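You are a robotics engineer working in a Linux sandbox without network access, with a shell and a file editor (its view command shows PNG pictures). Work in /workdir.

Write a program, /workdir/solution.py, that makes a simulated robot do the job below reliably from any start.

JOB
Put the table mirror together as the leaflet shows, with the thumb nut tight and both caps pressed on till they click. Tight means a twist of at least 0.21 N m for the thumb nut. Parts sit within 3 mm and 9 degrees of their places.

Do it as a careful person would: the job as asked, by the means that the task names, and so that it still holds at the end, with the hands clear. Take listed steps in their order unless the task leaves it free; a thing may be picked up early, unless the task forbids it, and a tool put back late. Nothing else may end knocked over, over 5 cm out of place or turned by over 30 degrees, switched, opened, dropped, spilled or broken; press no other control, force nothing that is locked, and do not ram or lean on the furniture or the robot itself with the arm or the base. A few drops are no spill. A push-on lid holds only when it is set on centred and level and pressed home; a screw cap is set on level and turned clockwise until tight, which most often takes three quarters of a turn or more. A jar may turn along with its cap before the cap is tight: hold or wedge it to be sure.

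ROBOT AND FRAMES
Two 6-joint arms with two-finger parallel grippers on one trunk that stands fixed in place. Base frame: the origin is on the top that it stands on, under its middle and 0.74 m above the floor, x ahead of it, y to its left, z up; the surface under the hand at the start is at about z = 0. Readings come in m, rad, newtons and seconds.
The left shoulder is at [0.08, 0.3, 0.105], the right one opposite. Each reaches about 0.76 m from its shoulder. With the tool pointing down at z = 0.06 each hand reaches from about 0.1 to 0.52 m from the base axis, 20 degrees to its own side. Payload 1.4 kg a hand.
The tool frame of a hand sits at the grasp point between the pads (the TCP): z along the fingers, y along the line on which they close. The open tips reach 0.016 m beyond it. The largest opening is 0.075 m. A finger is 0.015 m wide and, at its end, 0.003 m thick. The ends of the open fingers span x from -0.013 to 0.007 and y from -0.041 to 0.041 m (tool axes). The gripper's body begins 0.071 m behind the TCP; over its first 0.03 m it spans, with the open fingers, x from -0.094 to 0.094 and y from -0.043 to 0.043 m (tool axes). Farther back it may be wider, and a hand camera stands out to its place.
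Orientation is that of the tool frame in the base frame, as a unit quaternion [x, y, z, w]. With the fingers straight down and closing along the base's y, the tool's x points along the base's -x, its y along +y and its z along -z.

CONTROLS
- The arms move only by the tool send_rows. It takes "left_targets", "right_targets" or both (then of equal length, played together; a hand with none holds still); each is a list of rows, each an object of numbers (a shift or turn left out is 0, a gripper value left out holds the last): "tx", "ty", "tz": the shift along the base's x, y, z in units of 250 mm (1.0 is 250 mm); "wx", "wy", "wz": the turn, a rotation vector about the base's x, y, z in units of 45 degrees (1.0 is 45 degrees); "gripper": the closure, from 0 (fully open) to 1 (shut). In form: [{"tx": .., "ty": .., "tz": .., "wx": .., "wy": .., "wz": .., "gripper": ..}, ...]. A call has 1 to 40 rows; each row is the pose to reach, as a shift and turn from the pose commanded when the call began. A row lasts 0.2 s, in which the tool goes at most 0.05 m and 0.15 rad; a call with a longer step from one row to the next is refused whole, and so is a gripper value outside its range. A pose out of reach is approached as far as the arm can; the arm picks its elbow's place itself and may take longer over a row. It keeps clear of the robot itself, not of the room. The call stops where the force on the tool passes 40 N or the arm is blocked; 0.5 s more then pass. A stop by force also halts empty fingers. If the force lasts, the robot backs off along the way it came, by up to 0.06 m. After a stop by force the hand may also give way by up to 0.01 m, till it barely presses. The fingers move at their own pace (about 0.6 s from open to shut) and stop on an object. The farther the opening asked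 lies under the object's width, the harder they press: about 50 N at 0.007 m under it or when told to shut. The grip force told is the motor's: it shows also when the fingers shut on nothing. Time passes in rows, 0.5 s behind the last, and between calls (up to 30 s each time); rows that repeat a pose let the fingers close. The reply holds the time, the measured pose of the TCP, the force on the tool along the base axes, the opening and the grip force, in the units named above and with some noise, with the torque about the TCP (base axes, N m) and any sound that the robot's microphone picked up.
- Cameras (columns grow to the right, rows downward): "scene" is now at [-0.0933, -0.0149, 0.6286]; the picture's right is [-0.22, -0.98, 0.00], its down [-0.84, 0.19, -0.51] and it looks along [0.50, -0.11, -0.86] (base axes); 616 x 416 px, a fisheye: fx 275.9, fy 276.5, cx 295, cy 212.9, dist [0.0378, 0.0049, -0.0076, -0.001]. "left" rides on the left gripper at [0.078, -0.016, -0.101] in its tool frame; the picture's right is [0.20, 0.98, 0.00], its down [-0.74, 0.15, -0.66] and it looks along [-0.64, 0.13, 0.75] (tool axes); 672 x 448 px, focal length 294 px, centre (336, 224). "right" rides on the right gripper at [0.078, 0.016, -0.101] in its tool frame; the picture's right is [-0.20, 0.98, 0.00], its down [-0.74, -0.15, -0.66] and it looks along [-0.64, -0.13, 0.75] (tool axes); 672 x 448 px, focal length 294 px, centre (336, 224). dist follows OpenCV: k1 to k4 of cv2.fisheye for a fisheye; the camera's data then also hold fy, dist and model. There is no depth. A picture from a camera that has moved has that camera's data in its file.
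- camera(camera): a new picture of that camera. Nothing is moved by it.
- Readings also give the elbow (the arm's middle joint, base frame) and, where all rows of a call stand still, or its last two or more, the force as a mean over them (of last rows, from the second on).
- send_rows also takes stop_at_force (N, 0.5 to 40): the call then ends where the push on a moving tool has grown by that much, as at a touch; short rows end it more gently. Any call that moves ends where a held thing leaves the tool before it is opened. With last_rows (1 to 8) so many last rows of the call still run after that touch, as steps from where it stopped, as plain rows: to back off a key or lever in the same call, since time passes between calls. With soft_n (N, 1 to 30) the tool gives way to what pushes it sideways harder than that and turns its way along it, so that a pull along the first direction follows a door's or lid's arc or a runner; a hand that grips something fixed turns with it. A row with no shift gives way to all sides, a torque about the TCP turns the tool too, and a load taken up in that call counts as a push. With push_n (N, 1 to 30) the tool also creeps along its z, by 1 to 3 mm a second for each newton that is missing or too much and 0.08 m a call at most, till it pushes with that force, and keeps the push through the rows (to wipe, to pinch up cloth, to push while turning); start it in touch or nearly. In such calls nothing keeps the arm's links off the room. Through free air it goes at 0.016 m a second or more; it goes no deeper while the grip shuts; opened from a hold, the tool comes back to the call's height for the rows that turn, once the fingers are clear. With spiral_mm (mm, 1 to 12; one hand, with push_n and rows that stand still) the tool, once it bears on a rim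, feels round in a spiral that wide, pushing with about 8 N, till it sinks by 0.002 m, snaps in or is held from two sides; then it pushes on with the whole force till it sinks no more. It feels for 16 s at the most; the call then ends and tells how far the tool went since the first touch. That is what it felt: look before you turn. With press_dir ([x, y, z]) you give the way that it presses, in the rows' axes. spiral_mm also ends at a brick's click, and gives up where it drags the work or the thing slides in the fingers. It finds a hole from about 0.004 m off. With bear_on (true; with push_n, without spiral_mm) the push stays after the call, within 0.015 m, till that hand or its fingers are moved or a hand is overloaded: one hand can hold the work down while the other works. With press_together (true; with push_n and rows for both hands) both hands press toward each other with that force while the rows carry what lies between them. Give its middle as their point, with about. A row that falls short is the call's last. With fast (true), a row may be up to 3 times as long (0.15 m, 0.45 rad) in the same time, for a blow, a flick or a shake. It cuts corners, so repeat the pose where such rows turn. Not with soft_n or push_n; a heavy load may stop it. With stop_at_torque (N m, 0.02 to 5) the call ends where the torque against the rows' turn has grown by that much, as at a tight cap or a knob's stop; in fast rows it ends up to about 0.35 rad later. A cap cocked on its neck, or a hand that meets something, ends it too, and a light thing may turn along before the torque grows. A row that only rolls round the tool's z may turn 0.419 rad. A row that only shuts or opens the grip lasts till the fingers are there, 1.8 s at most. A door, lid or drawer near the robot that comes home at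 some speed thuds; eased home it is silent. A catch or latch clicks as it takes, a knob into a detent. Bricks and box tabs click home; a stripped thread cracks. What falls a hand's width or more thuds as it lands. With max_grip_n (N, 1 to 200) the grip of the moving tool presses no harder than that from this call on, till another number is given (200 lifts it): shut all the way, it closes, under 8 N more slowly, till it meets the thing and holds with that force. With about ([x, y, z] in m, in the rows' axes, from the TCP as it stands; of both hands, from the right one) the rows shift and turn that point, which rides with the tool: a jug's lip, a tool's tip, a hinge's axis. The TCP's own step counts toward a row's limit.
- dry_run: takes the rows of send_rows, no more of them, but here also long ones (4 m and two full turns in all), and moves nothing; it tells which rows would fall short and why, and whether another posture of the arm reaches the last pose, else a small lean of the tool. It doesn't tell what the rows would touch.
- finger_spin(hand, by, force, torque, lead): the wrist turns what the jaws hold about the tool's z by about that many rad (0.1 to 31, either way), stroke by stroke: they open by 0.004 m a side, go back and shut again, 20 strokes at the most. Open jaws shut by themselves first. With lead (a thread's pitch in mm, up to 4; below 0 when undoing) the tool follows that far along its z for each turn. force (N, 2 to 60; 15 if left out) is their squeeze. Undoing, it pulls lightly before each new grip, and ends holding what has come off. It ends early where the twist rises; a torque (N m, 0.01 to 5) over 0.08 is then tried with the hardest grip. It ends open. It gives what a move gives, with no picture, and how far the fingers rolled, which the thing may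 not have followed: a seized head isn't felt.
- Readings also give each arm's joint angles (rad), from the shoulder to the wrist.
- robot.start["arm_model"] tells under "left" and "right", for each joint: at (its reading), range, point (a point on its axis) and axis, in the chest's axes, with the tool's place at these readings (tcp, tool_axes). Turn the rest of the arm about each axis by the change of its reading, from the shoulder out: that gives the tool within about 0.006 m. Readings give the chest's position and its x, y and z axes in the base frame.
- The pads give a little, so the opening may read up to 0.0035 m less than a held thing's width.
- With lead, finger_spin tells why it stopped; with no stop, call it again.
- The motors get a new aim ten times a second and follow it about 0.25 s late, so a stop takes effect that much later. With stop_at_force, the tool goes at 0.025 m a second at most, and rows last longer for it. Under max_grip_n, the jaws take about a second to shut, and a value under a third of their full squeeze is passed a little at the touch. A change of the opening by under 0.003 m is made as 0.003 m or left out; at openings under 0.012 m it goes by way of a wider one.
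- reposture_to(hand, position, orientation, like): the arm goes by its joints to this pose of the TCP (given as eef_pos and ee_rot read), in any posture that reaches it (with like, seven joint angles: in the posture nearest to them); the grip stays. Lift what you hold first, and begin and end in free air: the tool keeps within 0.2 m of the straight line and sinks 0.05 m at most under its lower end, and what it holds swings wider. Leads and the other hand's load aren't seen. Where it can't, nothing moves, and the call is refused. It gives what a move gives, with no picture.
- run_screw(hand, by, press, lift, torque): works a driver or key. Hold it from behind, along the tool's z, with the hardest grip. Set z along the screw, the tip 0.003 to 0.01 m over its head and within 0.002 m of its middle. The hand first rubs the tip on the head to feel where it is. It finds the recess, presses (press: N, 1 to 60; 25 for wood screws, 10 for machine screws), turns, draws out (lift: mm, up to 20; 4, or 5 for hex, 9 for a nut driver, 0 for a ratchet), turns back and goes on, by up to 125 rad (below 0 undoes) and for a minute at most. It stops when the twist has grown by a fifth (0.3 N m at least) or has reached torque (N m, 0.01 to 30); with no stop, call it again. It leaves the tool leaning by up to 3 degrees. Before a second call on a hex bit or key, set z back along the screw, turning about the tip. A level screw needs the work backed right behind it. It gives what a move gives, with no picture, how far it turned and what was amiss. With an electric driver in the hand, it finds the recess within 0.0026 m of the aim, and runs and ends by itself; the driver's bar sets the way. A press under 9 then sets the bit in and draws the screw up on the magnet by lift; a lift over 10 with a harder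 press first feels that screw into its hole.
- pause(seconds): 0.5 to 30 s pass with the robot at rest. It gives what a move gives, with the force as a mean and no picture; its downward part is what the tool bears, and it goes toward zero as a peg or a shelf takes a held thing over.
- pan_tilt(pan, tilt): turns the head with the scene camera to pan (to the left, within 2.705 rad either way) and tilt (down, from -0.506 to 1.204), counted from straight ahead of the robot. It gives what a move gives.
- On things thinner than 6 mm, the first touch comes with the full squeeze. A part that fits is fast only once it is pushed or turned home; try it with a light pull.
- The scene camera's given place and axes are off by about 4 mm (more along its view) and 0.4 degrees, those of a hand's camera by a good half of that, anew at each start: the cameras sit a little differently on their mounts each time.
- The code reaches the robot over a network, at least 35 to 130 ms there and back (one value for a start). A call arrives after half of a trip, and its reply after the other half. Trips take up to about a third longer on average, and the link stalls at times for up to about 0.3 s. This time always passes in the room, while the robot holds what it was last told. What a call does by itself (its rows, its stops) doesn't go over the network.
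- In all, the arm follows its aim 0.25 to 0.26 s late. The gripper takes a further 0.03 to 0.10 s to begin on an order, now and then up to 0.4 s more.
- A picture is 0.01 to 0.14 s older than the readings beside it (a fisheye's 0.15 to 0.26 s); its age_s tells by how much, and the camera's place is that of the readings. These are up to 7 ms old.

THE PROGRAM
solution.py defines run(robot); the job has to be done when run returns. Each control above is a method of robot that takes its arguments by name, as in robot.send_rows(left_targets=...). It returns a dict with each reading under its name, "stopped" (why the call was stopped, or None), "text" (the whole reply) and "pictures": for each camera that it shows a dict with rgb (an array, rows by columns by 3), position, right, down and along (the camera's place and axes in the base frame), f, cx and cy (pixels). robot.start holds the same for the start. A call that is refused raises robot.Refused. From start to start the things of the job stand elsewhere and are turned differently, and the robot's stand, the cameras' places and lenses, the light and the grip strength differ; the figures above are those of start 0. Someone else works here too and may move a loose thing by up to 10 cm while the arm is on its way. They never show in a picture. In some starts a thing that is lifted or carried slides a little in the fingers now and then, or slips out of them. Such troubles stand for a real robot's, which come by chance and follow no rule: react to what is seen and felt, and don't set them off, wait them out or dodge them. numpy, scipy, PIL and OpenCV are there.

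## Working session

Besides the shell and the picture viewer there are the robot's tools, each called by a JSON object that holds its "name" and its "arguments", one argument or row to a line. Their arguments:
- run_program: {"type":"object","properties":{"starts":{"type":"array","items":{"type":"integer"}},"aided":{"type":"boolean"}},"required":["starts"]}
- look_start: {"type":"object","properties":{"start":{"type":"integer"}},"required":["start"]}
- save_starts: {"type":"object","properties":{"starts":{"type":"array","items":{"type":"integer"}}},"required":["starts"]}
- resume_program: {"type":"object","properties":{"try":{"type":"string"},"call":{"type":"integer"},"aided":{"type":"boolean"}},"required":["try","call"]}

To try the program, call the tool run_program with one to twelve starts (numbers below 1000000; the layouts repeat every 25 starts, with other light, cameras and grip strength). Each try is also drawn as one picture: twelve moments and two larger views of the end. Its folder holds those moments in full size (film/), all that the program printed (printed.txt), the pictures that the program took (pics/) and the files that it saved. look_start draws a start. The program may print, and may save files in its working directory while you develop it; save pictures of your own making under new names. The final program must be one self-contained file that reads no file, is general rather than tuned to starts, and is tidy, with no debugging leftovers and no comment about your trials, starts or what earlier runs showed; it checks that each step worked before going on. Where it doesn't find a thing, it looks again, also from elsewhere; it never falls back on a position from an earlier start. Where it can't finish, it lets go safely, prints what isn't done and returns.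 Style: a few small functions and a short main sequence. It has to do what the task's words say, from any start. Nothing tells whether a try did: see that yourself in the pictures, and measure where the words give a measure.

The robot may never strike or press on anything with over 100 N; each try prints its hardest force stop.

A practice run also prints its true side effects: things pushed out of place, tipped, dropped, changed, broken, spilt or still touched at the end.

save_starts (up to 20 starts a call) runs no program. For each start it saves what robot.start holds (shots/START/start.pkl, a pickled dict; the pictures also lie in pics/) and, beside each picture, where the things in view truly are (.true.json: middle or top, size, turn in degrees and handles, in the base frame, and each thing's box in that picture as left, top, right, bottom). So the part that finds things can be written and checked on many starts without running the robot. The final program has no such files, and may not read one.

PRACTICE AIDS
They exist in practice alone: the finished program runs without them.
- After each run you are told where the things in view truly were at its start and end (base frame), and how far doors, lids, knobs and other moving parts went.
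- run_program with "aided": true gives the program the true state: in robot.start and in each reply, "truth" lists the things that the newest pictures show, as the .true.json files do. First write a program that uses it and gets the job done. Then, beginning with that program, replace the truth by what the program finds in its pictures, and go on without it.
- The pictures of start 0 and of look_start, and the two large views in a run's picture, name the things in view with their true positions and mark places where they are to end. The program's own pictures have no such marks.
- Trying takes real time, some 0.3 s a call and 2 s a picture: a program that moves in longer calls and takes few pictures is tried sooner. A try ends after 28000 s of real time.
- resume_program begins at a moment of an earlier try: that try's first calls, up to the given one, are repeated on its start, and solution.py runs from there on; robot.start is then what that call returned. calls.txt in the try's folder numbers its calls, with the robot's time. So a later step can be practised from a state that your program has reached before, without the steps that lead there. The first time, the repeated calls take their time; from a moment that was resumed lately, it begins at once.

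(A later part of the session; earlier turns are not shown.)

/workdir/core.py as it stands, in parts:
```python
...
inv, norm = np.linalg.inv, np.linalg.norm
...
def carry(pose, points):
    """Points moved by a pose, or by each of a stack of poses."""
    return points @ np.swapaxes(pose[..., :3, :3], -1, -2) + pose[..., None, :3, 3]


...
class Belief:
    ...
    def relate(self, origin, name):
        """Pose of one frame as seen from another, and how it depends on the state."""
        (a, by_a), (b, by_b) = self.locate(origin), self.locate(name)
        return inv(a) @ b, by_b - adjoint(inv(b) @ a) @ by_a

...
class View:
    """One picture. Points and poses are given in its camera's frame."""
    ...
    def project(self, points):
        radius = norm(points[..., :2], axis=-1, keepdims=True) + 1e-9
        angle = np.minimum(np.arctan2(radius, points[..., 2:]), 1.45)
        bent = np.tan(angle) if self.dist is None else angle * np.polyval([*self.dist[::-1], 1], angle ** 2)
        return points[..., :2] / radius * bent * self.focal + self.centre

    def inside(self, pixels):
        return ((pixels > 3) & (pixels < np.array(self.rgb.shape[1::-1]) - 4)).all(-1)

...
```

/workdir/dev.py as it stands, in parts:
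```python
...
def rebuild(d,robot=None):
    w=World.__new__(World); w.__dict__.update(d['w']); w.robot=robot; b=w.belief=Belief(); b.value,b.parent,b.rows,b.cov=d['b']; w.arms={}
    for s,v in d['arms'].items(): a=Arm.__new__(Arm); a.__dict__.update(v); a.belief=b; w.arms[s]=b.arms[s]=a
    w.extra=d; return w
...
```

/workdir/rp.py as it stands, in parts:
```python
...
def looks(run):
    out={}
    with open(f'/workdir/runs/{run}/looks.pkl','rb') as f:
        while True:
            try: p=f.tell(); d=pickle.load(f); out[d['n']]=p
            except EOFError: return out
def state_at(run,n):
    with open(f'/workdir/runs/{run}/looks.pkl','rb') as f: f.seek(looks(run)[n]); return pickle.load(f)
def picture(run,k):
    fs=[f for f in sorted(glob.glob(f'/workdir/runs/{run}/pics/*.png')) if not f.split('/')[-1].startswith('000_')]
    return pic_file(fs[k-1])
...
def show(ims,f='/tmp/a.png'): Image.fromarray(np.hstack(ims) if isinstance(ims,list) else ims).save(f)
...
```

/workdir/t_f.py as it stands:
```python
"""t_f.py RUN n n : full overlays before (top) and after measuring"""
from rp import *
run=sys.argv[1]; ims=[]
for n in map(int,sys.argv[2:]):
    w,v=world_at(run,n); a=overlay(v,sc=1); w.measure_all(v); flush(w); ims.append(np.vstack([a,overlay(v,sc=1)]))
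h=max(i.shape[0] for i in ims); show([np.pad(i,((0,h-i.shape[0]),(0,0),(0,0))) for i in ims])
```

View /tmp/b.png

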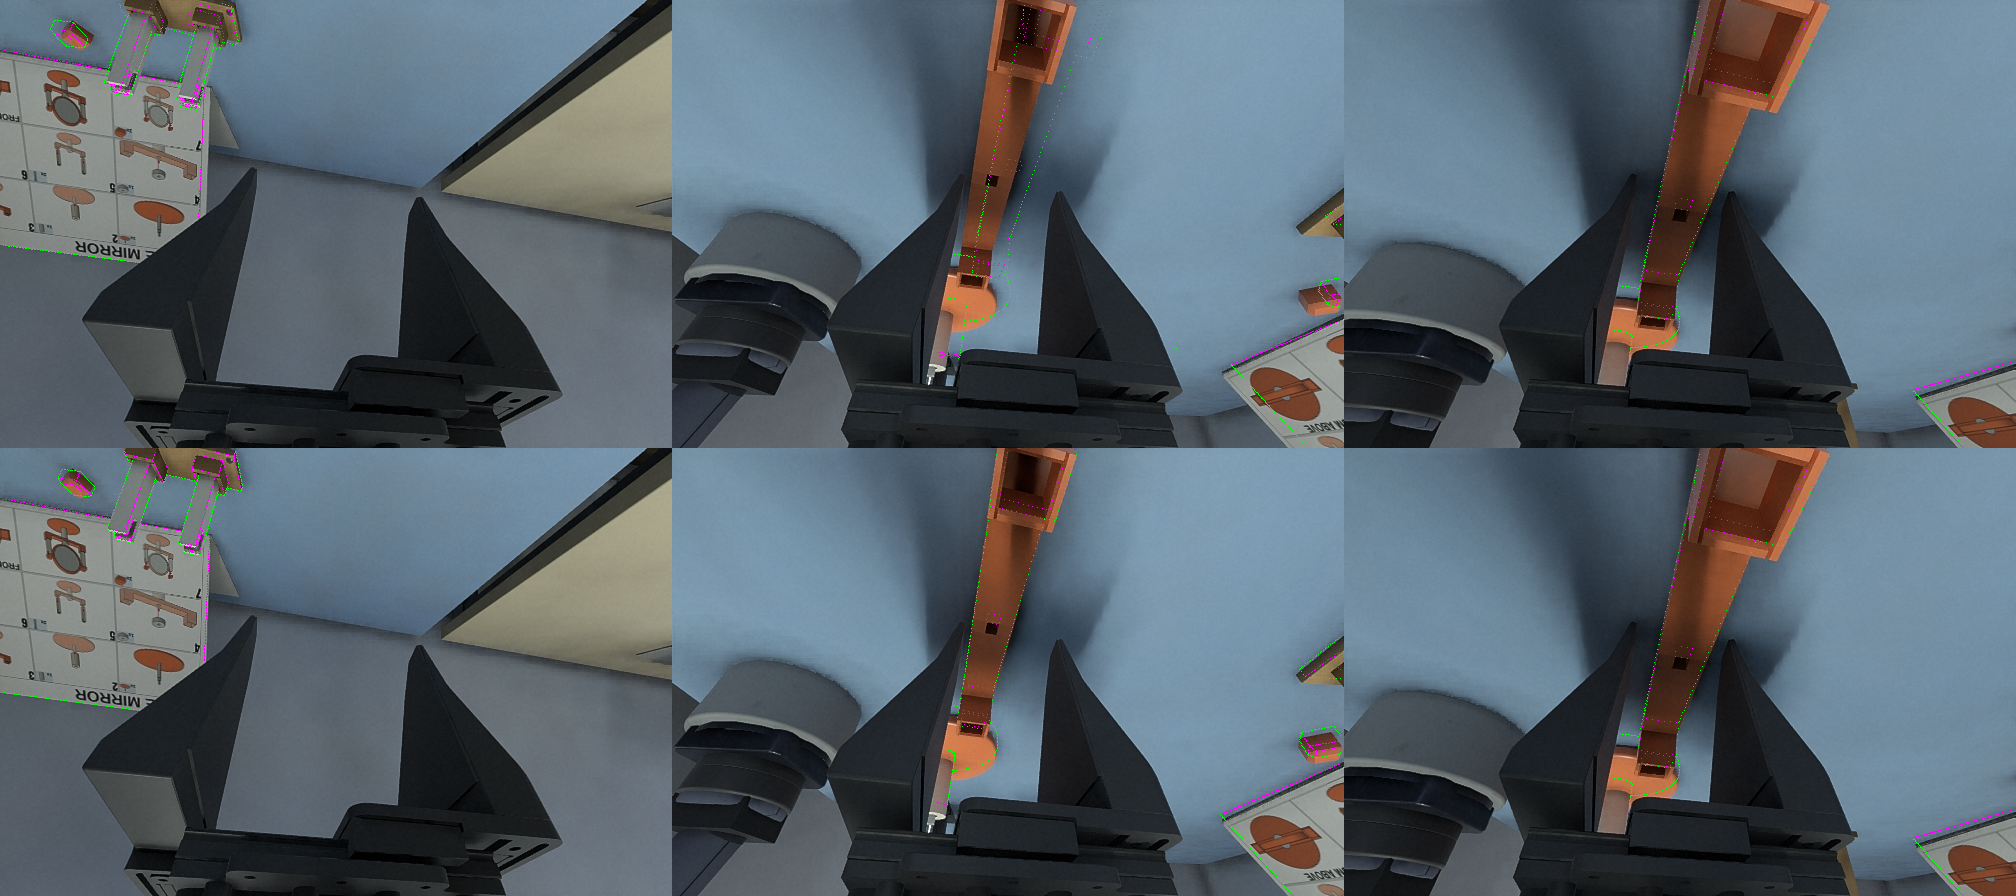

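View /tmp/a.png

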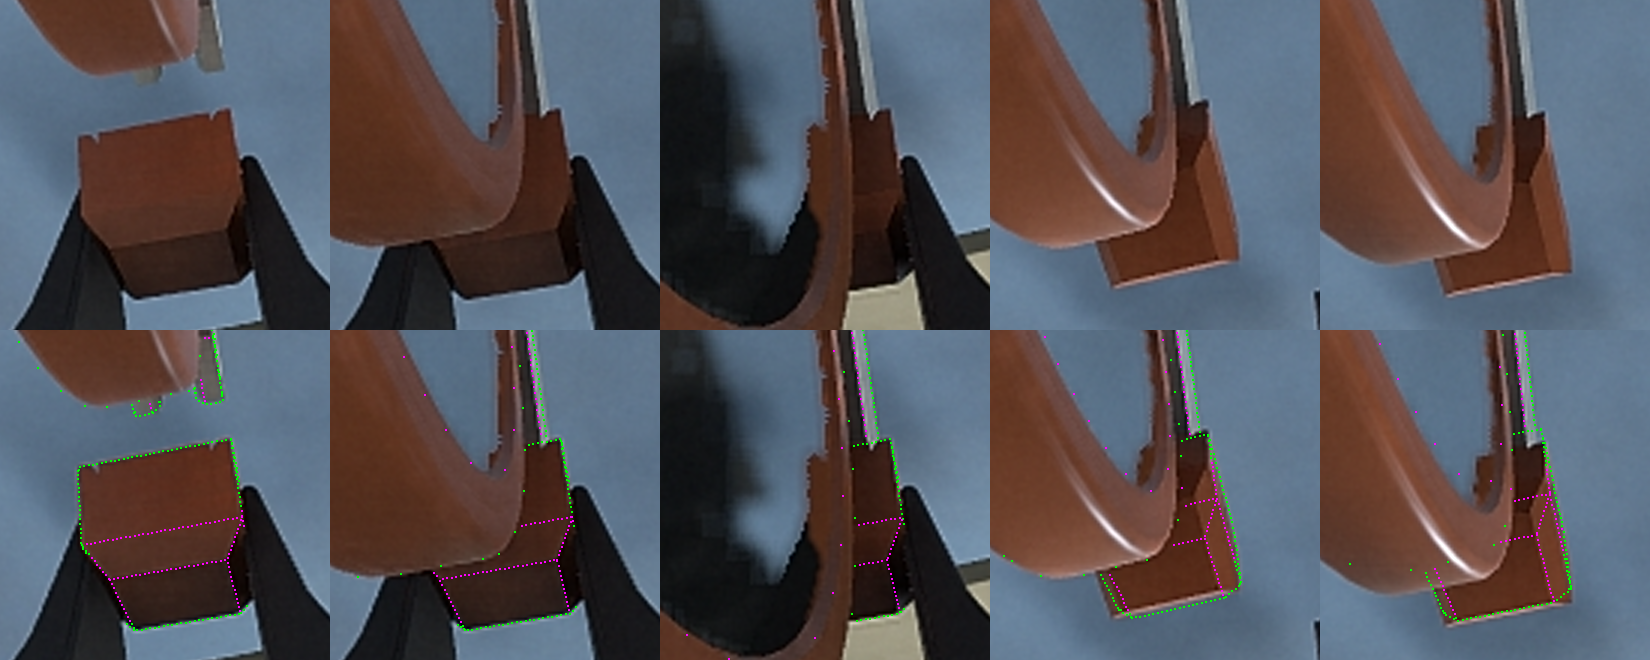

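```bash
cd /workdir; grep -v "send_rows  stops so far: [0-9], the hardest at [0-9]* N$" runs/027_start108/printed.txt | sed -n 88,330p | cut -c1-200; grep -c slipped runs/02[67]*/printed.txt
```

```text
[137] look r foo 98/242 cro 80/192 col 93/50 | 
[137] released crossbar foot [0.5 -0.2 0.5 -0.8 0.3 -0.2]
done: crossbar
[137] CHECKPOINT nut 263s
[138] look s foo 97/64 cro 78/94 hol 83/79 !pos2 50/64 p0.9 !pos1 56/46 p0.9 mir 70/36 col 99/17 !cap2 64/31 p0.6 | 
[138] choice right 0 1.3
[140] look r rac 86/109 mir 97/70 foo 86/174 cro 75/114 !nut 61/127 p0.6 cap1 76/91 col 81/104 nut 67/129 | 
[142] look r rac 97/48 mir 82/30 foo 82/118 cro 99/12 !nut 63/153 p0.5 cap1 65/106 col 84/105 nut 75/152 | 
[143] steered right [-0.8 -0.2 0.3 -0.3 -0.4 0.2] 2 calls
[143] at nut pitch 0 roll 0 up -1.0
[146] look r rac 97/74 mir 72/69 foo 86/177 !cro 64/129 p1.0 nut 96/94 cap1 83/80 col 87/107 | 
[146] in hand nut [0.6 -0.1 -0.5 0.2 0.1 -0.1] w28.1
[148] look r cro 87/97 foo 98/237 nut 89/92 col 77/50 cap1 80/109 | 
[150] look r cro 99/91 foo 95/277 nut 93/93 col 81/57 cap1 88/69 | 
[152] steered nut [-0.3 0.3 0.5 0.0 -0.0 -0.1] 5 calls
[156] lowered nut [-1.5 -0.6 10.9 0.6 0.2 0.5]
[157] send_rows  the right tool went since the first touch: [-0.0004, 0.0, 0.0] | stops so far: 1, the hardest at 40 N
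[158] look r cro 97/88 foo 95/248 nut 91/93 col 84/59 cap1 83/37 | 
[160] look r cro 97/92 foo 98/237 nut 90/93 col 82/60 cap1 75/32 | 
[164] look r cro 93/93 foo 86/277 nut 92/93 col 84/58 cap1 84/74 | 
[165] steered nut [-0.1 0.2 0.5 -0.1 0.2 -0.3] 6 calls
[169] lowered nut [-0.7 0.4 5.6 0.2 -0.1 -0.1]
[172] look r cro 91/107 foo 98/222 nut 86/134 col 84/47 cap1 81/109 | 
[172] released nut foot [-0.4 0.8 -0.9 0.2 0.4 0.8]
[174] look r cro 90/111 foo 94/265 col 89/47 nut 92/131 | 
[176] look r cro 92/101 foo 91/270 nut 90/152 col 85/65 | 
[176] steered right [-1.0 -0.0 -0.8 -0.3 -0.2 -0.1] 1 calls
[176] at nut pitch -0 roll -0 up -1.0
[180] stroke -165 z6.4 M 0.1
[181] look r cro 96/105 foo 92/278 nut 93/152 col 92/73 cap1 92/28 | 
[186] stroke -180 z5.5 M 0.07
[191] stroke -180 z5.0 M 0.09
[196] stroke -180 z4.5 M 0.05
[197] look r cro 88/109 foo 90/277 nut 87/152 col 95/72 cap1 82/24 | 
[202] stroke -181 z3.8 M 0.05
[207] stroke -180 z3.3 M 0.05
[212] stroke -180 z2.8 M 0.03
[213] look r cro 95/106 foo 95/281 nut 94/152 col 94/75 cap1 89/31 | 
[218] stroke -180 z2.2 M 0.08
[224] stroke -180 z1.7 M 0.15
[230] stroke -180 z1.2 M 0.06
[231] look r cro 92/108 foo 95/279 nut 90/152 col 92/73 cap1 87/25 | 
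[237] stroke -181 z0.8 M 0.08
[243] stroke -179 z0.3 M 0.04
[249] stroke -179 z0.0 M 0.31
[250] look r !cro 9/106 p0.1 !foo 18/280 p0.7 nut 88/153 !col 12/75 p0.0 !cap1 56/29 p0.9 !foo 26/155 p0.7 !foo 26/156 p0.7 | 
[250] TROUBLE the foot is not where it should be @ _run_module_as_main>_run_code>run>assemble>fit_part>tighten>look
setback: the foot is not where it should be
[250] CHECKPOINT nut 749s
[251] look s !foo 19/52 p0.5 !cro 15/118 p0.2 hol 84/80 !pos2 48/64 p0.9 !pos1 55/46 p0.9 !mir 53/32 p0.5 !cap2 50/26 p0.4 | 
[253] look r hol 88/37 cap2 88/45 | 
[255] guess r foot 0.51 [ 0.12 -0.09] up1
[255] look r !foo 23/263 p0.9 !cro 20/115 p0.4 hol 93/68 pos2 75/98 !col 15/33 p0.0 nut 69/125 cap2 81/73 !foo 30/262 p0.9 !foo 31/253 p0.9 | 
[257] look r hol 90/121 pos2 75/126 pos1 99/44 mir 96/82 cap1 84/68 cap2 90/62 | 
[258] guess s foot 0.52 [ 0.12 -0.09] up1
[258] look s rac 76/52 hol 85/80 !pos2 49/64 p0.9 !pos1 51/46 p0.9 mir 81/29 !cap2 66/33 p0.6 | 
[260] look r !hol 69/38 p1.0 cap2 79/83 cap1 83/91 | 
[261] guess s foot 0.52 [ 0.12 -0.09] up1
[261] look s rac 73/67 hol 85/80 !pos2 56/65 p0.9 !pos1 55/46 p0.9 cap1 78/37 cap2 81/33 | 
[263] look r rac 83/180 !mir 11/119 p1.0 | 
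[264] guess s foot 0.52 [ 0.12 -0.09] up1
[264] look s rac 75/94 hol 84/80 !pos2 56/65 p0.9 !pos1 54/46 p0.9 mir 67/81 cap1 72/37 !cap2 66/33 p0.6 | 
[266] look r hol 77/79 pos2 77/105 pos1 76/95 cap2 85/103 | 
[267] guess s foot 0.52 [ 0.12 -0.09] up1
[267] look s rac 78/43 hol 81/81 !pos2 54/65 p0.9 pos1 70/46 cap1 77/37 | 
[270] look r rac 81/128 mir 78/90 cap1 84/89 cap2 80/36 | 
[271] guess s foot 0.52 [ 0.12 -0.09] up1
[271] look s rac 70/66 hol 84/81 !pos2 52/65 p0.9 !pos1 56/46 p0.9 cap1 75/37 cap2 72/33 | 
[274] look l  | 
[275] guess s foot 0.52 [ 0.12 -0.09] up1
[275] look s rac 79/105 hol 83/81 !pos2 56/65 p0.9 !pos1 54/46 p0.9 !mir 59/61 p0.8 cap1 75/37 cap2 71/33 | 
[277] look l  | 
[278] guess s foot 0.52 [ 0.12 -0.09] up1
[278] look s rac 78/105 hol 81/81 !pos2 58/65 p0.9 !pos1 58/46 p0.9 !mir 60/62 p0.8 cap1 78/37 !cap2 66/33 p0.6 | 
[281] look r mir 73/172 cap2 85/112 cap1 91/71 | 
[282] guess s foot 0.52 [ 0.12 -0.09] up1
[282] look s !rac 54/46 p0.6 hol 86/81 pos2 67/65 !pos1 62/46 p0.9 cap1 80/37 cap2 78/33 | 
[285] look r rac 95/122 !mir 51/154 p1.0 cap1 85/100 | 
[286] guess s foot 0.52 [ 0.12 -0.09] up1
[286] look s rac 74/122 hol 84/81 !pos2 55/64 p0.9 !pos1 53/46 p0.9 mir 66/80 cap1 75/37 !cap2 66/33 p0.6 | 
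[287] TROUBLE not found: foot @ _run_module_as_main>_run_code>run>assemble>search
setback: not found: foot
[287] CHECKPOINT nut 863s
[289] guess s foot 0.74 [ 0.12 -0.09] up1
[289] look s rac 80/100 hol 84/81 !pos2 56/64 p0.9 !pos1 58/46 p0.9 !mir 59/60 p0.8 cap1 78/37 cap2 72/33 foo 99/96 | 
[290] look l hol 83/84 pos1 75/118 pos2 83/123 | 
[291] look r rac 82/114 mir 92/112 | 
[294] look r foo 88/230 cro 88/98 !col 20/38 p0.9 nut 68/68 | 
[296] look r cro 86/167 foo 99/262 !col 6/31 p0.0 nut 76/126 | 
[298] look r cro 81/156 foo 99/260 nut 67/151 !col 1/43 p0.0 | 
[299] steered right [0.9 -0.7 0.3 0.0 0.2 0.1] 2 calls
[299] at nut pitch -0 roll 1 up -1.0
[302] send_rows STOP stops so far: 1, the hardest at 40 N | stopped in row 3 (right hand): the torque grew by the amount asked; the commanded pose is now the measured one
[303] stroke -3 z-0.0 M -0.28
[304] look r cro 73/125 foo 94/265 nut 64/148 !col 4/44 p0.0 | 
[315] stroke -1 z0.7 M 0.03 0.05 0.03 0.03 0.04 0.04 -0.04 0.28 0.38
[318] look r cro 88/112 foo 83/256 col 71/57 nut 80/129 | 
done: nut
[318] CHECKPOINT post 1 909s
[319] look s foo 93/68 !cro 55/92 p0.9 hol 82/41 !pos2 48/55 p0.9 !pos1 57/46 p0.9 !mir 36/30 p0.2 | 
[319] choice left 8 1.7
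[322] look l hol 91/89 !pos1 64/95 p0.7 pos2 79/78 cap2 90/104 pos1 70/98 | 
[324] look l hol 93/89 pos1 91/147 pos2 93/130 cap2 89/125 | 
[327] look l hol 93/89 pos1 90/135 pos2 89/132 cap2 87/133 | 
[327] steered left [0.4 0.1 -0.4 -0.2 0.1 0.4] 4 calls
[327] at post 1 pitch 15 roll 0 up -1.0
[330] look l pos1 87/141 hol 93/87 pos2 90/119 cap2 85/131 | 
[330] in hand post 1 [-0.9 0.1 0.4 -0.1 -0.5 0.0] w15.1
[332] look l pos1 82/142 foo 68/159 cro 77/113 !col 60/69 p0.5 nut 88/118 | 
[334] look l pos1 84/141 foo 81/168 cro 80/106 !col 32/78 p0.5 nut 89/123 | 
[338] steered post 1 [-0.5 0.5 -0.3 -0.0 -0.1 -0.3] 7 calls
[343] lowered post 1 [-0.8 -1.3 0.7 -0.6 0.3 0.1]
[346] look l foo 79/199 pos1 68/133 cro 91/115 col 82/64 nut 73/84 | 
[346] released post 1 crossbar [0.0 1.4 1.6 -0.5 0.5 1.9]
done: post 1
[346] CHECKPOINT post 2 958s
[347] look s foo 86/57 rac 78/104 !pos1 54/39 p0.6 !cro 62/132 p0.8 !mir 59/62 p0.8 !nut 38/29 p0.4 cap1 78/37 !cap2 66/27 p0.6 | 
[347] choice right 9 2.0
[350] look r hol 86/105 pos2 72/129 cap2 91/72 | 
[352] look r hol 82/104 pos2 75/158 cap2 90/93 | 
[354] look r hol 66/100 pos2 85/161 cap2 90/95 | 
[354] steered right [-0.3 1.1 -0.5 -0.2 0.0 -0.3] 3 calls
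[354] at post 2 pitch 25 roll 0 up -0.9
[357] look r pos2 95/198 hol 93/84 cap2 86/97 | 
[357] in hand post 2 [-0.4 0.1 -3.8 0.0 2.4 0.0] w15.1
[359] look r !pos2 49/202 p0.8 foo 99/20 cro 93/97 pos1 88/46 nut 72/148 cap1 79/130 !pos2 46/166 p0.8 pos2 78/118 | 
[362] look r pos2 76/139 foo 79/72 cro 90/149 pos1 85/69 rac 83/19 !col 47/83 p0.2 nut 72/137 cap1 90/143 | 
[364] steered post 2 [-0.6 -0.0 -0.2 -0.1 -0.0 0.1] 6 calls
[368] lowered post 2 [-1.5 -3.1 21.8 -2.3 0.5 -0.1]
[369] send_rows  the right tool went since the first touch: [0.0004, -0.0015, -0.0124] | stops so far: 1, the hardest at 40 N
[370] look r pos2 75/123 foo 96/115 cro 79/129 pos1 91/13 !col 41/100 p0.2 !nut 49/154 p0.6 cap1 87/162 | 
[372] look r pos2 66/151 !foo 30/122 p0.9 !cro 45/131 p0.8 col 70/105 nut 81/147 cap1 81/151 foo 84/114 cro 87/133 | 
[376] look r !pos2 44/194 p0.8 !foo 15/98 p0.9 !cro 12/140 p0.9 !pos1 38/41 p0.4 rac 79/23 !col 9/83 p0.4 !nut 21/142 p0.4 cap1 89/141 foo 67/103 !cro 26/114 p0.7 !cro 30/113 p0.7 pos2 65/179 | 
[380] look r pos2 68/183 !foo 11/114 p0.9 !cro 26/133 p0.8 !pos1 29/51 p1.0 rac 89/76 !col 10/98 p0.3 !nut 14/144 p0.5 cap1 79/121 !foo 61/125 p0.9 !foo 64/64 p0.9 !cro 53/129 p0.8 !cro 53/130 p0.8 | 
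[380] steered post 2 [0.2 0.6 1.2 -0.5 -0.0 -0.5] 9 calls
[383] lowered post 2 [-1.2 1.2 25.5 -0.8 0.1 0.2]
[384] send_rows  the right tool went since the first touch: [-0.003, -0.0014, -0.0021] | stops so far: 1, the hardest at 40 N
[385] look r pos2 74/181 !foo 57/75 p0.9 cro 77/134 rac 92/69 col 74/106 !nut 11/128 p0.5 cap1 79/114 foo 80/108 | 
[387] look r pos2 76/170 cro 71/124 !foo 58/106 p1.0 rac 86/74 !col 19/104 p0.3 !nut 7/126 p0.4 cap1 81/115 foo 80/103 | 
[391] look r pos2 70/188 !foo 8/117 p0.9 !cro 43/142 p0.7 !pos1 6/48 p0.5 rac 81/33 !col 6/95 p0.3 !nut 11/115 p0.5 cap1 74/117 !foo 61/131 p0.9 !foo 63/64 p0.9 !cro 40/133 p0.7 cro 67/123 | 
[398] look r pos2 66/187 !foo 12/128 p0.7 !cro 17/140 p0.6 !pos1 11/67 p0.6 !col 13/87 p0.1 !nut 12/137 p0.3 !cap1 45/131 p0.6 !foo 20/130 p0.7 !foo 53/71 p0.7 | 
[398] TROUBLE the foot is not where it should be @ _run_module_as_main>_run_code>run>assemble>fit_part>insert>steer>look
setback: the foot is not where it should be
[398] CHECKPOINT post 2 1108s
[399] look s !foo 3/96 p0.4 rac 99/12 !pos1 39/36 p0.1 !cro 6/144 p0.6 hol 77/91 !nut 20/38 p0.3 !cap2 69/33 p0.6 | 
[402] look l !hol 34/110 p0.9 | 
[405] look l  | 
[407] look l  | 
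[409] look l  | 
[410] send_rows  heard: thud, thud | stops so far: 1, the hardest at 40 N
[411] look l  | 
[412] send_rows  heard: thud | stops so far: 1, the hardest at 40 N
[414] look l hol 84/102 | 
[416] look l  | 
[418] look l  | 
[420] look l  | 
[422] look l  | 
[424] look l hol 85/128 | 
[425] halfway [200.0 -280.0 0.0 0.0 0.0 150.0] [200.0 -280.0 0.0 0.0 0.0 150.0]
[428] look r pos2 83/152 !rac 52/159 p0.7 !foo 13/144 p0.0 !cro 22/140 p0.0 !mir 53/87 p0.9 !col 3/54 p0.0 !nut 18/61 p0.8 !cap1 32/60 p0.6 | 
[429] steered post 2 [0.5 0.7 -0.1 0.4 0.0 0.0] 2 calls
[433] lowered post 2 [2.3 0.3 1.6 0.0 -0.2 0.6]
[436] look r rac 81/95 pos2 91/127 !foo 6/129 p0.0 !cro 6/116 p0.0 !pos1 31/35 p0.6 mir 77/91 !col 11/79 p0.0 !nut 4/85 p0.1 !cap1 16/65 p0.3 | 
[436] released post 2 None [4.6 1.7 -0.0 -0.0 0.0 3.6]
[436] choice right 8 1.3
[438] look r rac 80/106 pos2 85/117 !foo 3/107 p0.0 !cro 5/105 p0.0 !pos1 32/45 p1.0 mir 77/99 !col 5/53 p0.0 !nut 10/85 p0.1 !cap1 7/52 p0.4 | 
[440] look r pos2 81/126 !rac 28/154 p0.7 !foo 8/133 p0.0 !cro 27/64 p0.0 !mir 47/80 p0.8 !nut 14/28 p0.5 !cap1 58/37 p0.4 | 
[440] steered right [0.2 0.6 -0.4 0.1 0.1 -0.1] 1 calls
[440] at post 2 pitch 15 roll 0 up -1.0
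[443] look r pos2 79/144 !rac 39/159 p0.9 !foo 11/118 p0.0 !cro 16/144 p0.0 mir 82/111 !col 7/40 p0.0 !nut 11/95 p0.6 !cap1 45/76 p0.8 | 
[443] in hand post 2 [0.3 -0.1 -0.1 0.1 -1.1 -0.2] w15.0
[445] look r pos2 78/138 !foo 20/66 p0.0 !cro 6/140 p0.0 rac 81/62 !pos1 1/67 p0.4 !col 11/69 p0.0 !nut 8/134 p0.0 !cap1 30/109 p0.9 !foo 37/58 p0.0 !foo 15/148 p0.0 | 
[445] TROUBLE the foot is not where it should be @ _run_module_as_main>_run_code>run>assemble>fit_part>insert>steer>look
setback: the foot is not where it should be
[445] CHECKPOINT post 2 1216s
[446] look s !foo 0/96 p0.0 rac 78/19 !pos1 0/45 p0.0 !cro 0/158 p0.0 !pos2 46/27 p0.4 hol 79/91 !nut 16/38 p0.0 !cap2 69/33 p0.6 | 
[449] look l  | 
[451] look l  | 
[453] look l  | 
[455] look l  | 
[457] look l  | 
[459] look l  | 
[461] look l hol 88/127 | 
[463] look l  | 
[465] look l  | 
[467] look l  | 
[469] look l hol 80/102 | 
[473] look r pos2 77/135 !foo 11/85 p0.0 !cro 11/147 p0.0 rac 77/59 !pos1 11/133 p0.3 !col 10/70 p0.0 !nut 10/130 p0.0 !cap1 25/107 p0.9 !foo 22/78 p0.0 !foo 11/164 p0.0 | 
[473] TROUBLE the foot is not where it should be @ _run_module_as_main>_run_code>run>assemble>fit_part>insert>steer>look
setback: the foot is not where it should be
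[473] CHECKPOINT post 2 1284s
[474] look s !foo 0/96 p0.0 rac 83/22 !pos1 4/45 p0.0 !cro 0/156 p0.0 !pos2 61/26 p0.4 hol 76/91 !nut 16/38 p0.0 !cap2 66/33 p0.6 | 
[477] look l  | 
[479] look l  | 
[481] look l  | 
[483] look l  | 
[485] look l  | 
[487] look l  | 
[489] look l  | 
[491] look l hol 84/108 | 
[493] look l  | 
[495] look l  | 
[497] look l  | 
[501] look r pos2 76/134 !foo 14/85 p0.0 !cro 11/144 p0.0 rac 88/59 !pos1 14/137 p0.3 !col 10/69 p0.0 !nut 9/131 p0.0 !cap1 31/110 p0.9 !foo 26/74 p0.0 !foo 17/89 p0.0 | 
[501] TROUBLE the foot is not where it should be @ _run_module_as_main>_run_code>run>assemble>fit_part>insert>steer>look
setback: the foot is not where it should be
[501] CHECKPOINT post 2 1362s
[502] look s !foo 0/96 p0.0 rac 91/24 !pos1 2/46 p0.0 !cro 0/158 p0.0 hol 76/91 !nut 22/38 p0.0 !cap2 69/33 p0.6 | 
[505] look l  | 
[507] look l hol 86/72 | 
[509] look l  | 
[511] look l  | 
[513] look l  | 
[515] look l  | 
[517] look l hol 79/101 | 
[519] look l  | 
[521] look l  | 
[523] look l  | 
[525] look l hol 81/125 | 
[529] look r pos2 75/134 !foo 19/84 p0.0 !cro 12/139 p0.0 rac 93/56 !pos1 13/141 p0.3 !col 6/71 p0.0 !nut 15/131 p0.0 !cap1 26/107 p0.9 !foo 31/75 p0.0 !foo 21/132 p0.0 | 
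[529] TROUBLE the foot is not where it should be @ _run_module_as_main>_run_code>run>assemble>fit_part>insert>steer>look
setback: the foot is not where it should be
[529] CHECKPOINT post 2 1429s
[530] look s !foo 0/96 p0.0 rac 94/22 !pos1 2/46 p0.0 !cro 0/157 p0.0 hol 76/91 !nut 7/38 p0.0 !cap2 66/33 p0.6 | 
[533] look l  | 
[535] look l  | 
[537] look l hol 91/123 | 
[539] look l  | 
[541] look l  | 
[543] look l  | 
[545] look l  | 
[547] look l  | 
[549] look l hol 84/72 | 
WATCHDOG
runs/026_start101/printed.txt:0
runs/026_start103/printed.txt:0
runs/026_start112/printed.txt:0
runs/026_start114/printed.txt:0
runs/027_start104/printed.txt:2
runs/027_start106/printed.txt:0
runs/027_start107/printed.txt:0
runs/027_start108/printed.txt:0
runs/027_start109/printed.txt:0
runs/027_start126/printed.txt:0
runs/027_start128/printed.txt:0
runs/027_start137/printed.txt:0
```

```bash
cd /workdir; timeout 200 python t_f.py 027_start108 357 359 362; cp /tmp/a.png /tmp/b.png; timeout 200 python t_f.py 027_start108 370 372 376; python - <<'E'
from rp import *
for n in (357,359,362,370,372,376,380,391,398,399,411,414):
    d=state_at('027_start108',n); print(n,[(t['name'][-4:],np.round(np.array(t['centre'])*1e3).tolist(),t['yaw'],t['tilt']) for t in d['truth'] if t['name'][-4:] in('foot','post','sbar')])
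E
```

```text
[357] look r pos2 95/198 hol 93/84 cap2 86/97 | 
[359] look r !pos2 49/202 p0.8 foo 99/20 cro 93/97 pos1 88/46 nut 72/148 cap1 79/130 | 
[362] look r pos2 76/139 foo 79/72 cro 90/149 pos1 85/69 rac 83/19 !col 47/83 p0.2 nut 72/137 cap1 90/143 | 
[370] look r pos2 75/123 foo 96/115 cro 79/129 pos1 91/13 !col 41/100 p0.2 !nut 49/154 p0.6 cap1 87/162 | 
[372] look r pos2 66/151 !foo 30/122 p0.9 !cro 45/131 p0.8 col 70/105 nut 81/147 cap1 81/151 | 
[376] look r !pos2 44/194 p0.8 !foo 15/98 p0.9 !cro 12/140 p0.9 !pos1 38/41 p0.4 rac 79/23 !col 9/83 p0.4 !nut 21/142 p0.4 cap1 89/141 | Traceback (most recent call last):
  File "<stdin>", line 3, in <module>
TypeError: 'NoneType' object is not iterable
```

View /tmp/b.png

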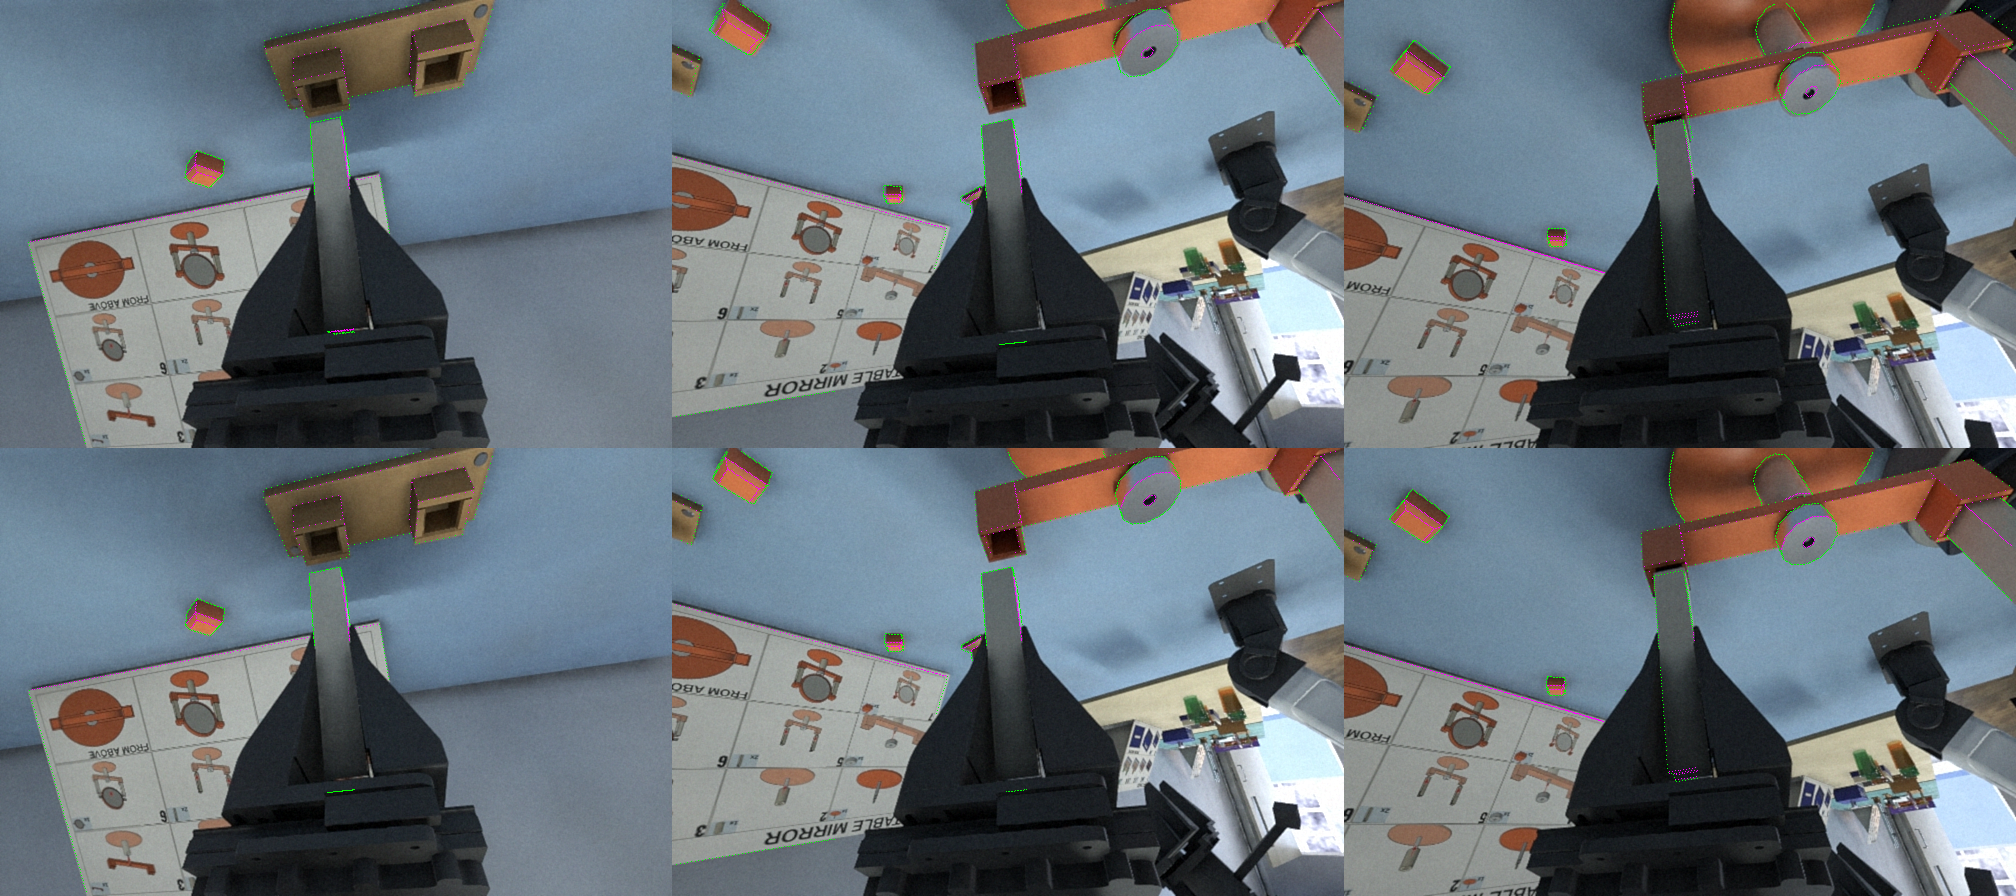

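View /tmp/a.png

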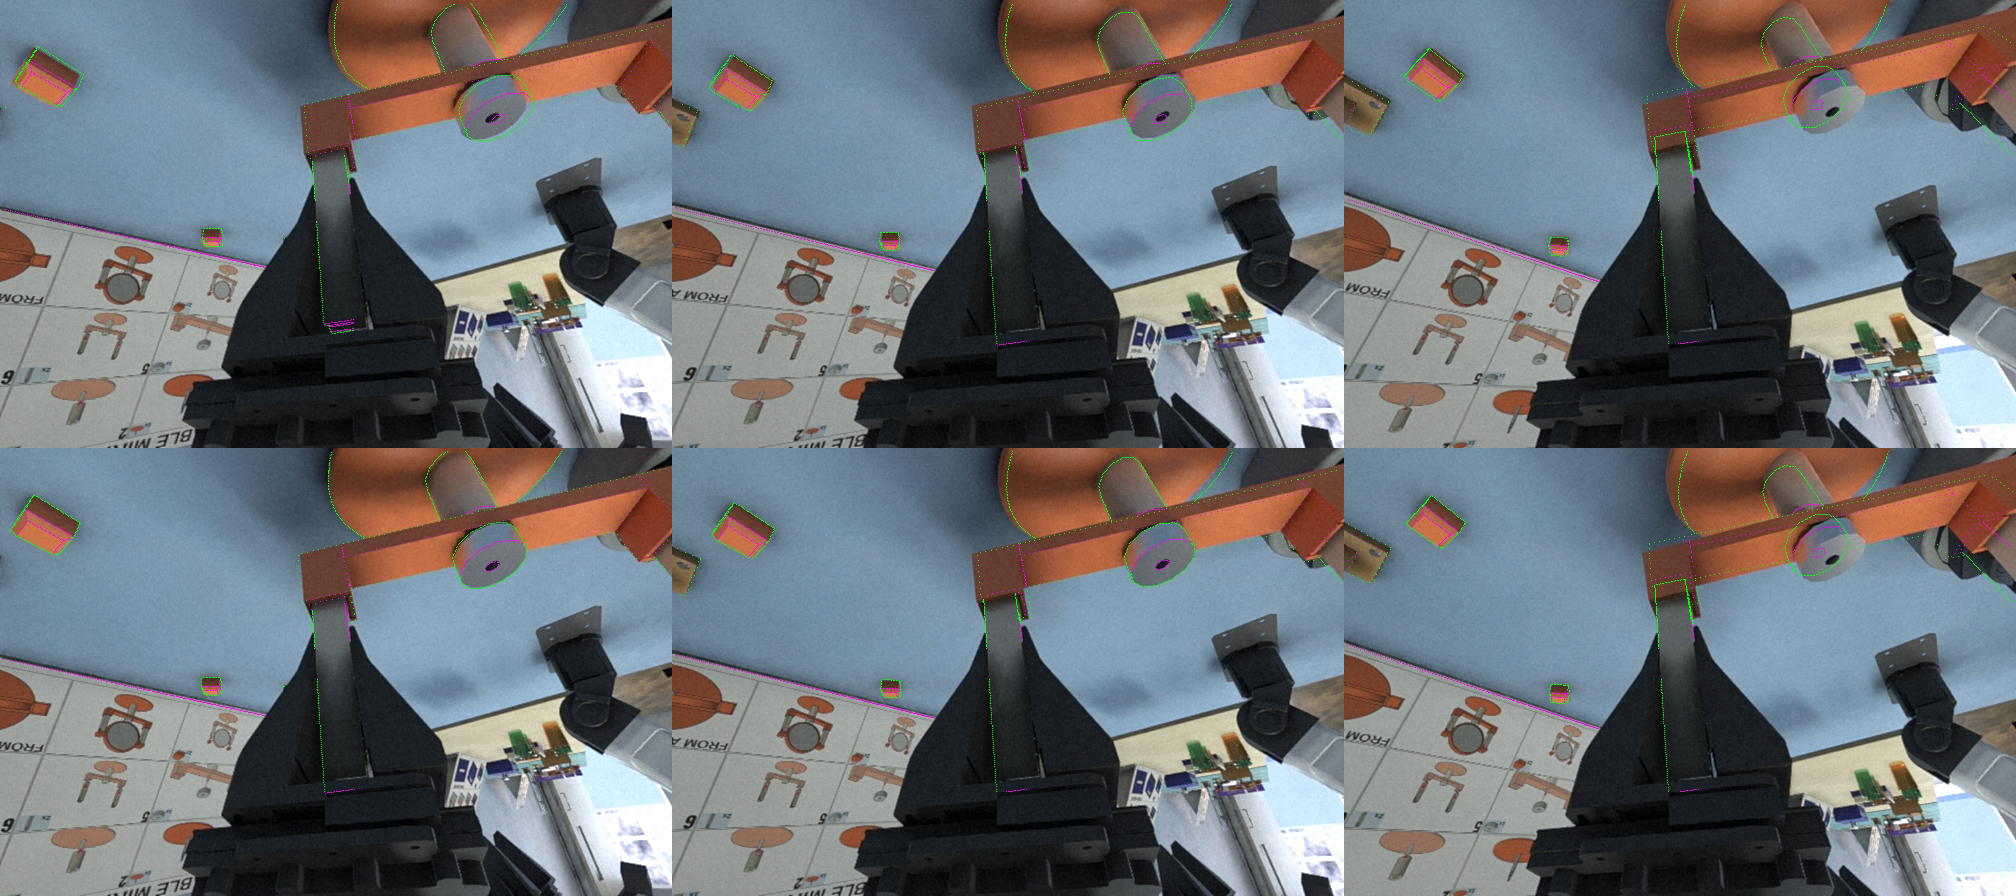

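```bash
cd /workdir; grep "nut" runs/027_start128/printed.txt | cut -c1-170 | head -50; cat t_nut.py; ls runs
```

```text
[18] guess s nut 1.16 [ 0.52 -0.15] up1
[24] look r foo 99/59 rac 74/109 mir 81/124 nut 74/78 | 
[58] look r foo 81/152 rac 81/150 col 95/126 hol 91/89 pos1 84/109 pos2 90/36 cap2 87/156 mir 96/85 cap1 89/158 !nut 60/45 p0.2 | 
[78] look r rac 87/92 mir 95/65 cap2 89/111 cap1 79/131 nut 78/94 | 
[98] CHECKPOINT nut 215s
[101] look r rac 86/104 !nut 34/90 p0.1 !nut 31/92 p0.1 !nut 32/93 p0.1 | 
[101] TROUBLE the nut is not where it should be @ _run_module_as_main>_run_code>run>assemble>fit_part>fetch>pick>reach_for>look
setback: the nut is not where it should be
[101] CHECKPOINT nut 221s
[104] look r foo 98/45 !rac 56/99 p0.7 !mir 31/80 p1.0 !cap2 50/94 p0.6 !cap1 59/83 p0.5 !nut 26/60 p0.5 cap1 69/84 | 
[106] look r !rac 54/52 p0.9 mir 95/29 foo 91/117 cro 94/106 cap1 81/128 cap2 83/128 nut 66/91 | 
[108] look r rac 86/105 !nut 32/91 p0.1 !nut 29/91 p0.1 !nut 33/90 p0.1 | 
[108] TROUBLE the nut is not where it should be @ _run_module_as_main>_run_code>run>assemble>fit_part>fetch>pick>reach_for>look
setback: the nut is not where it should be
[108] CHECKPOINT nut 238s
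[111] look r rac 91/120 mir 91/38 !cap2 61/116 p0.6 cap1 82/119 !nut 65/73 p0.6 | 
[113] look r rac 87/29 nut 87/113 | 
[115] look r rac 84/71 !nut 29/98 p0.1 !nut 27/98 p0.1 !nut 30/98 p0.1 | 
[115] TROUBLE the nut is not where it should be @ _run_module_as_main>_run_code>run>assemble>fit_part>fetch>pick>reach_for>look
setback: the nut is not where it should be
[115] CHECKPOINT nut 252s
[118] guess r nut 0.92 [ 0.53 -0.14] up1
[118] look r rac 91/174 mir 85/128 cap1 84/107 cap2 77/128 !nut 57/76 p0.7 !nut 58/77 p0.7 !nut 64/79 p0.7 !nut 60/79 p0.7 | 
[120] look r rac 74/27 mir 99/17 foo 67/135 cro 80/68 nut 84/98 | 
[122] look r rac 87/135 !nut 30/99 p0.1 !nut 26/99 p0.1 !nut 27/98 p0.1 | 
[122] TROUBLE the nut is not where it should be @ _run_module_as_main>_run_code>run>assemble>fit_part>fetch>pick>reach_for>look
setback: the nut is not where it should be
[122] CHECKPOINT nut 269s
[125] guess r nut 1.0 [ 0.41 -0.16] up1
[125] look r foo 97/69 rac 70/87 mir 66/71 !cap2 54/123 p0.5 !cap1 45/60 p0.5 !nut 52/29 p0.7 cap1 71/58 !nut 66/29 p0.7 !nut 69/27 p0.7 !nut 26/82 p0.0 | 
[127] guess r nut 0.98 [ 0.41 -0.11] up1
[127] look r foo 99/92 rac 70/91 mir 86/100 col 67/56 cap2 69/126 cap1 75/42 !nut 18/75 p0.0 !nut 16/75 p0.0 !nut 19/61 p0.0 !nut 27/74 p0.0 | 
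[129] guess r nut 0.82 [ 0.4  -0.19] up1
[129] look r rac 85/97 mir 87/86 cap1 77/111 !nut 3/90 p0.0 !nut 3/88 p0.0 !nut 8/95 p0.0 !nut 19/96 p0.0 | 
[131] guess r nut 0.83 [ 0.33 -0.23] up1
[131] look r rac 85/141 mir 88/97 cap1 68/76 !nut 18/101 p0.0 !nut 18/99 p0.0 !nut 12/81 p0.0 !nut 15/143 p0.0 | 
[133] guess r nut 0.83 [ 0.27 -0.24] up1
[133] look r cap2 77/121 cap1 78/72 !nut 13/68 p0.1 !nut 11/68 p0.1 !nut 27/67 p0.1 !nut 25/87 p0.0 | 
[135] guess r nut 0.76 [ 0.42 -0.26] up1
[135] look r rac 73/74 mir 92/124 cap2 78/113 cap1 83/117 !nut 20/91 p0.0 !nut 26/95 p0.0 !nut 53/51 p0.0 | 
[138] guess l nut 0.99 [0.45 0.27] up1
[138] look l !nut 30/70 p0.4 | 
[141] guess l nut 0.95 [0.51 0.28] up1
[141] look l !hol 59/81 p0.4 !pos2 14/113 p0.0 !pos1 20/109 p0.1 !nut 13/92 p0.0 !nut 15/94 p0.0 !nut 14/96 p0.0 !nut 7/97 p0.1 | 
[147] guess l nut 0.91 [0.37 0.41] up1
[147] look l !nut 21/77 p0.1 !nut 19/76 p0.1 !nut 18/76 p0.1 !nut 18/71 p0.0 | 
[149] guess l nut 1.04 [0.41 0.38] up1
[149] look l !nut 14/93 p0.1 !nut 13/93 p0.1 !nut 12/94 p0.1 !nut 19/84 p0.1 | 
[152] look l !nut 16/116 p0.0 !nut 16/116 p0.0 !nut 15/127 p0.0 | 
[152] TROUBLE the nut is not where it should be @ _run_module_as_main>_run_code>run>assemble>fit_part>fetch>pick>reach_for>look
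exec(open('core.py').read()); exec(open('dev.py').read())
import json
def loadpic(f):
    d=json.load(open(f[:-4]+'.json')); d['rgb']=np.array(Image.open(f).convert('RGB')); return d
if __name__=='__main__':
    p=loadpic('runs/014_start0/pics/157_right.png'); print({k:v for k,v in p.items() if k!='rgb'})
    for lo in (0,2,2.5,3,3.5,4,5):
        SHAPES['nut']=Shape("grey", 12).loft([ring(15, lo), ring(15, 15)], True).loop(ring(3, 15))
        w=restore(None,'runs/014_start0/ck_nut_above.pkl'); b=w.belief; b.loosen('nut',spread(1,1))
        v=w.view('right',p); r=w.measure(v,'nut'); print(lo,r,w.last[:2],unframe(inv(w.last[3])@w.last[2])*1e3)
002_start1
004_start5
005_start5
006_start30
006_start5
007_start5
008_start30
008_start55
009_start30
009_start55
009_start80
010_start0
011_start0
012_start0
013_start0
014_start0
015_start0
016_start0
017_start0
018_start0
019_start0
020_start0
021_start0
022_start1
022_start10
022_start11
022_start12
022_start13
022_start2
022_start3
022_start4
022_start6
022_start7
022_start8
022_start9
023_start12
023_start9
024_start0
024_start5
025_start11
025_start2
026_start101
026_start103
026_start112
026_start114
027_start104
027_start106
027_start107
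027_start108
027_start109
027_start126
027_start128
027_start137
```

```bash
cd /workdir; cat > t_nuts.py <<'E'
from rp import *
runs=[r.split('/')[-2] for r in sorted(glob.glob('runs/*/looks.pkl'))]; print(runs)
rows=[]
for run in runs:
    ims=[]
    for n in looks(run):
        d=state_at(run,n)
        if d['camera']=='scene' or 'nut' in d['w']['missing'] or d['b'][1]['nut'] is not None: continue
        w=rebuild(d); T=w.belief.relate(d['camera']+' camera','nut')[0]
        if norm(T[:3,3])>0.33 or T[2,3]<0.75*norm(T[:3,3]): continue
        pic=picture(run,d['pic']); v=View('x',pic); u=v.project(carry(T,np.array([[0,0,0.01]])))[0]
        if not v.inside(u): continue
        h=0.035*v.focal[0]/norm(T[:3,3]); im=cv2.getRectSubPix(pic['rgb'],(int(2*h),)*2,tuple(map(float,u)))
        im=cv2.resize(im,(140,140),interpolation=cv2.INTER_CUBIC); cv2.putText(im,f'{run[-3:]}:{n}',(2,12),0,0.4,(255,255,0)); ims.append(im)
    ims=ims[:13]+[np.zeros((140,140,3),np.uint8)]*(13-len(ims[:13])); rows.append(np.hstack(ims))
show(np.vstack(rows))
E
timeout 500 python t_nuts.py
```

```text
['025_start11', '025_start2', '026_start101', '026_start103', '026_start112', '026_start114', '027_start104', '027_start106', '027_start107', '027_start108', '027_start109', '027_start126', '027_start128', '027_start137']
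```

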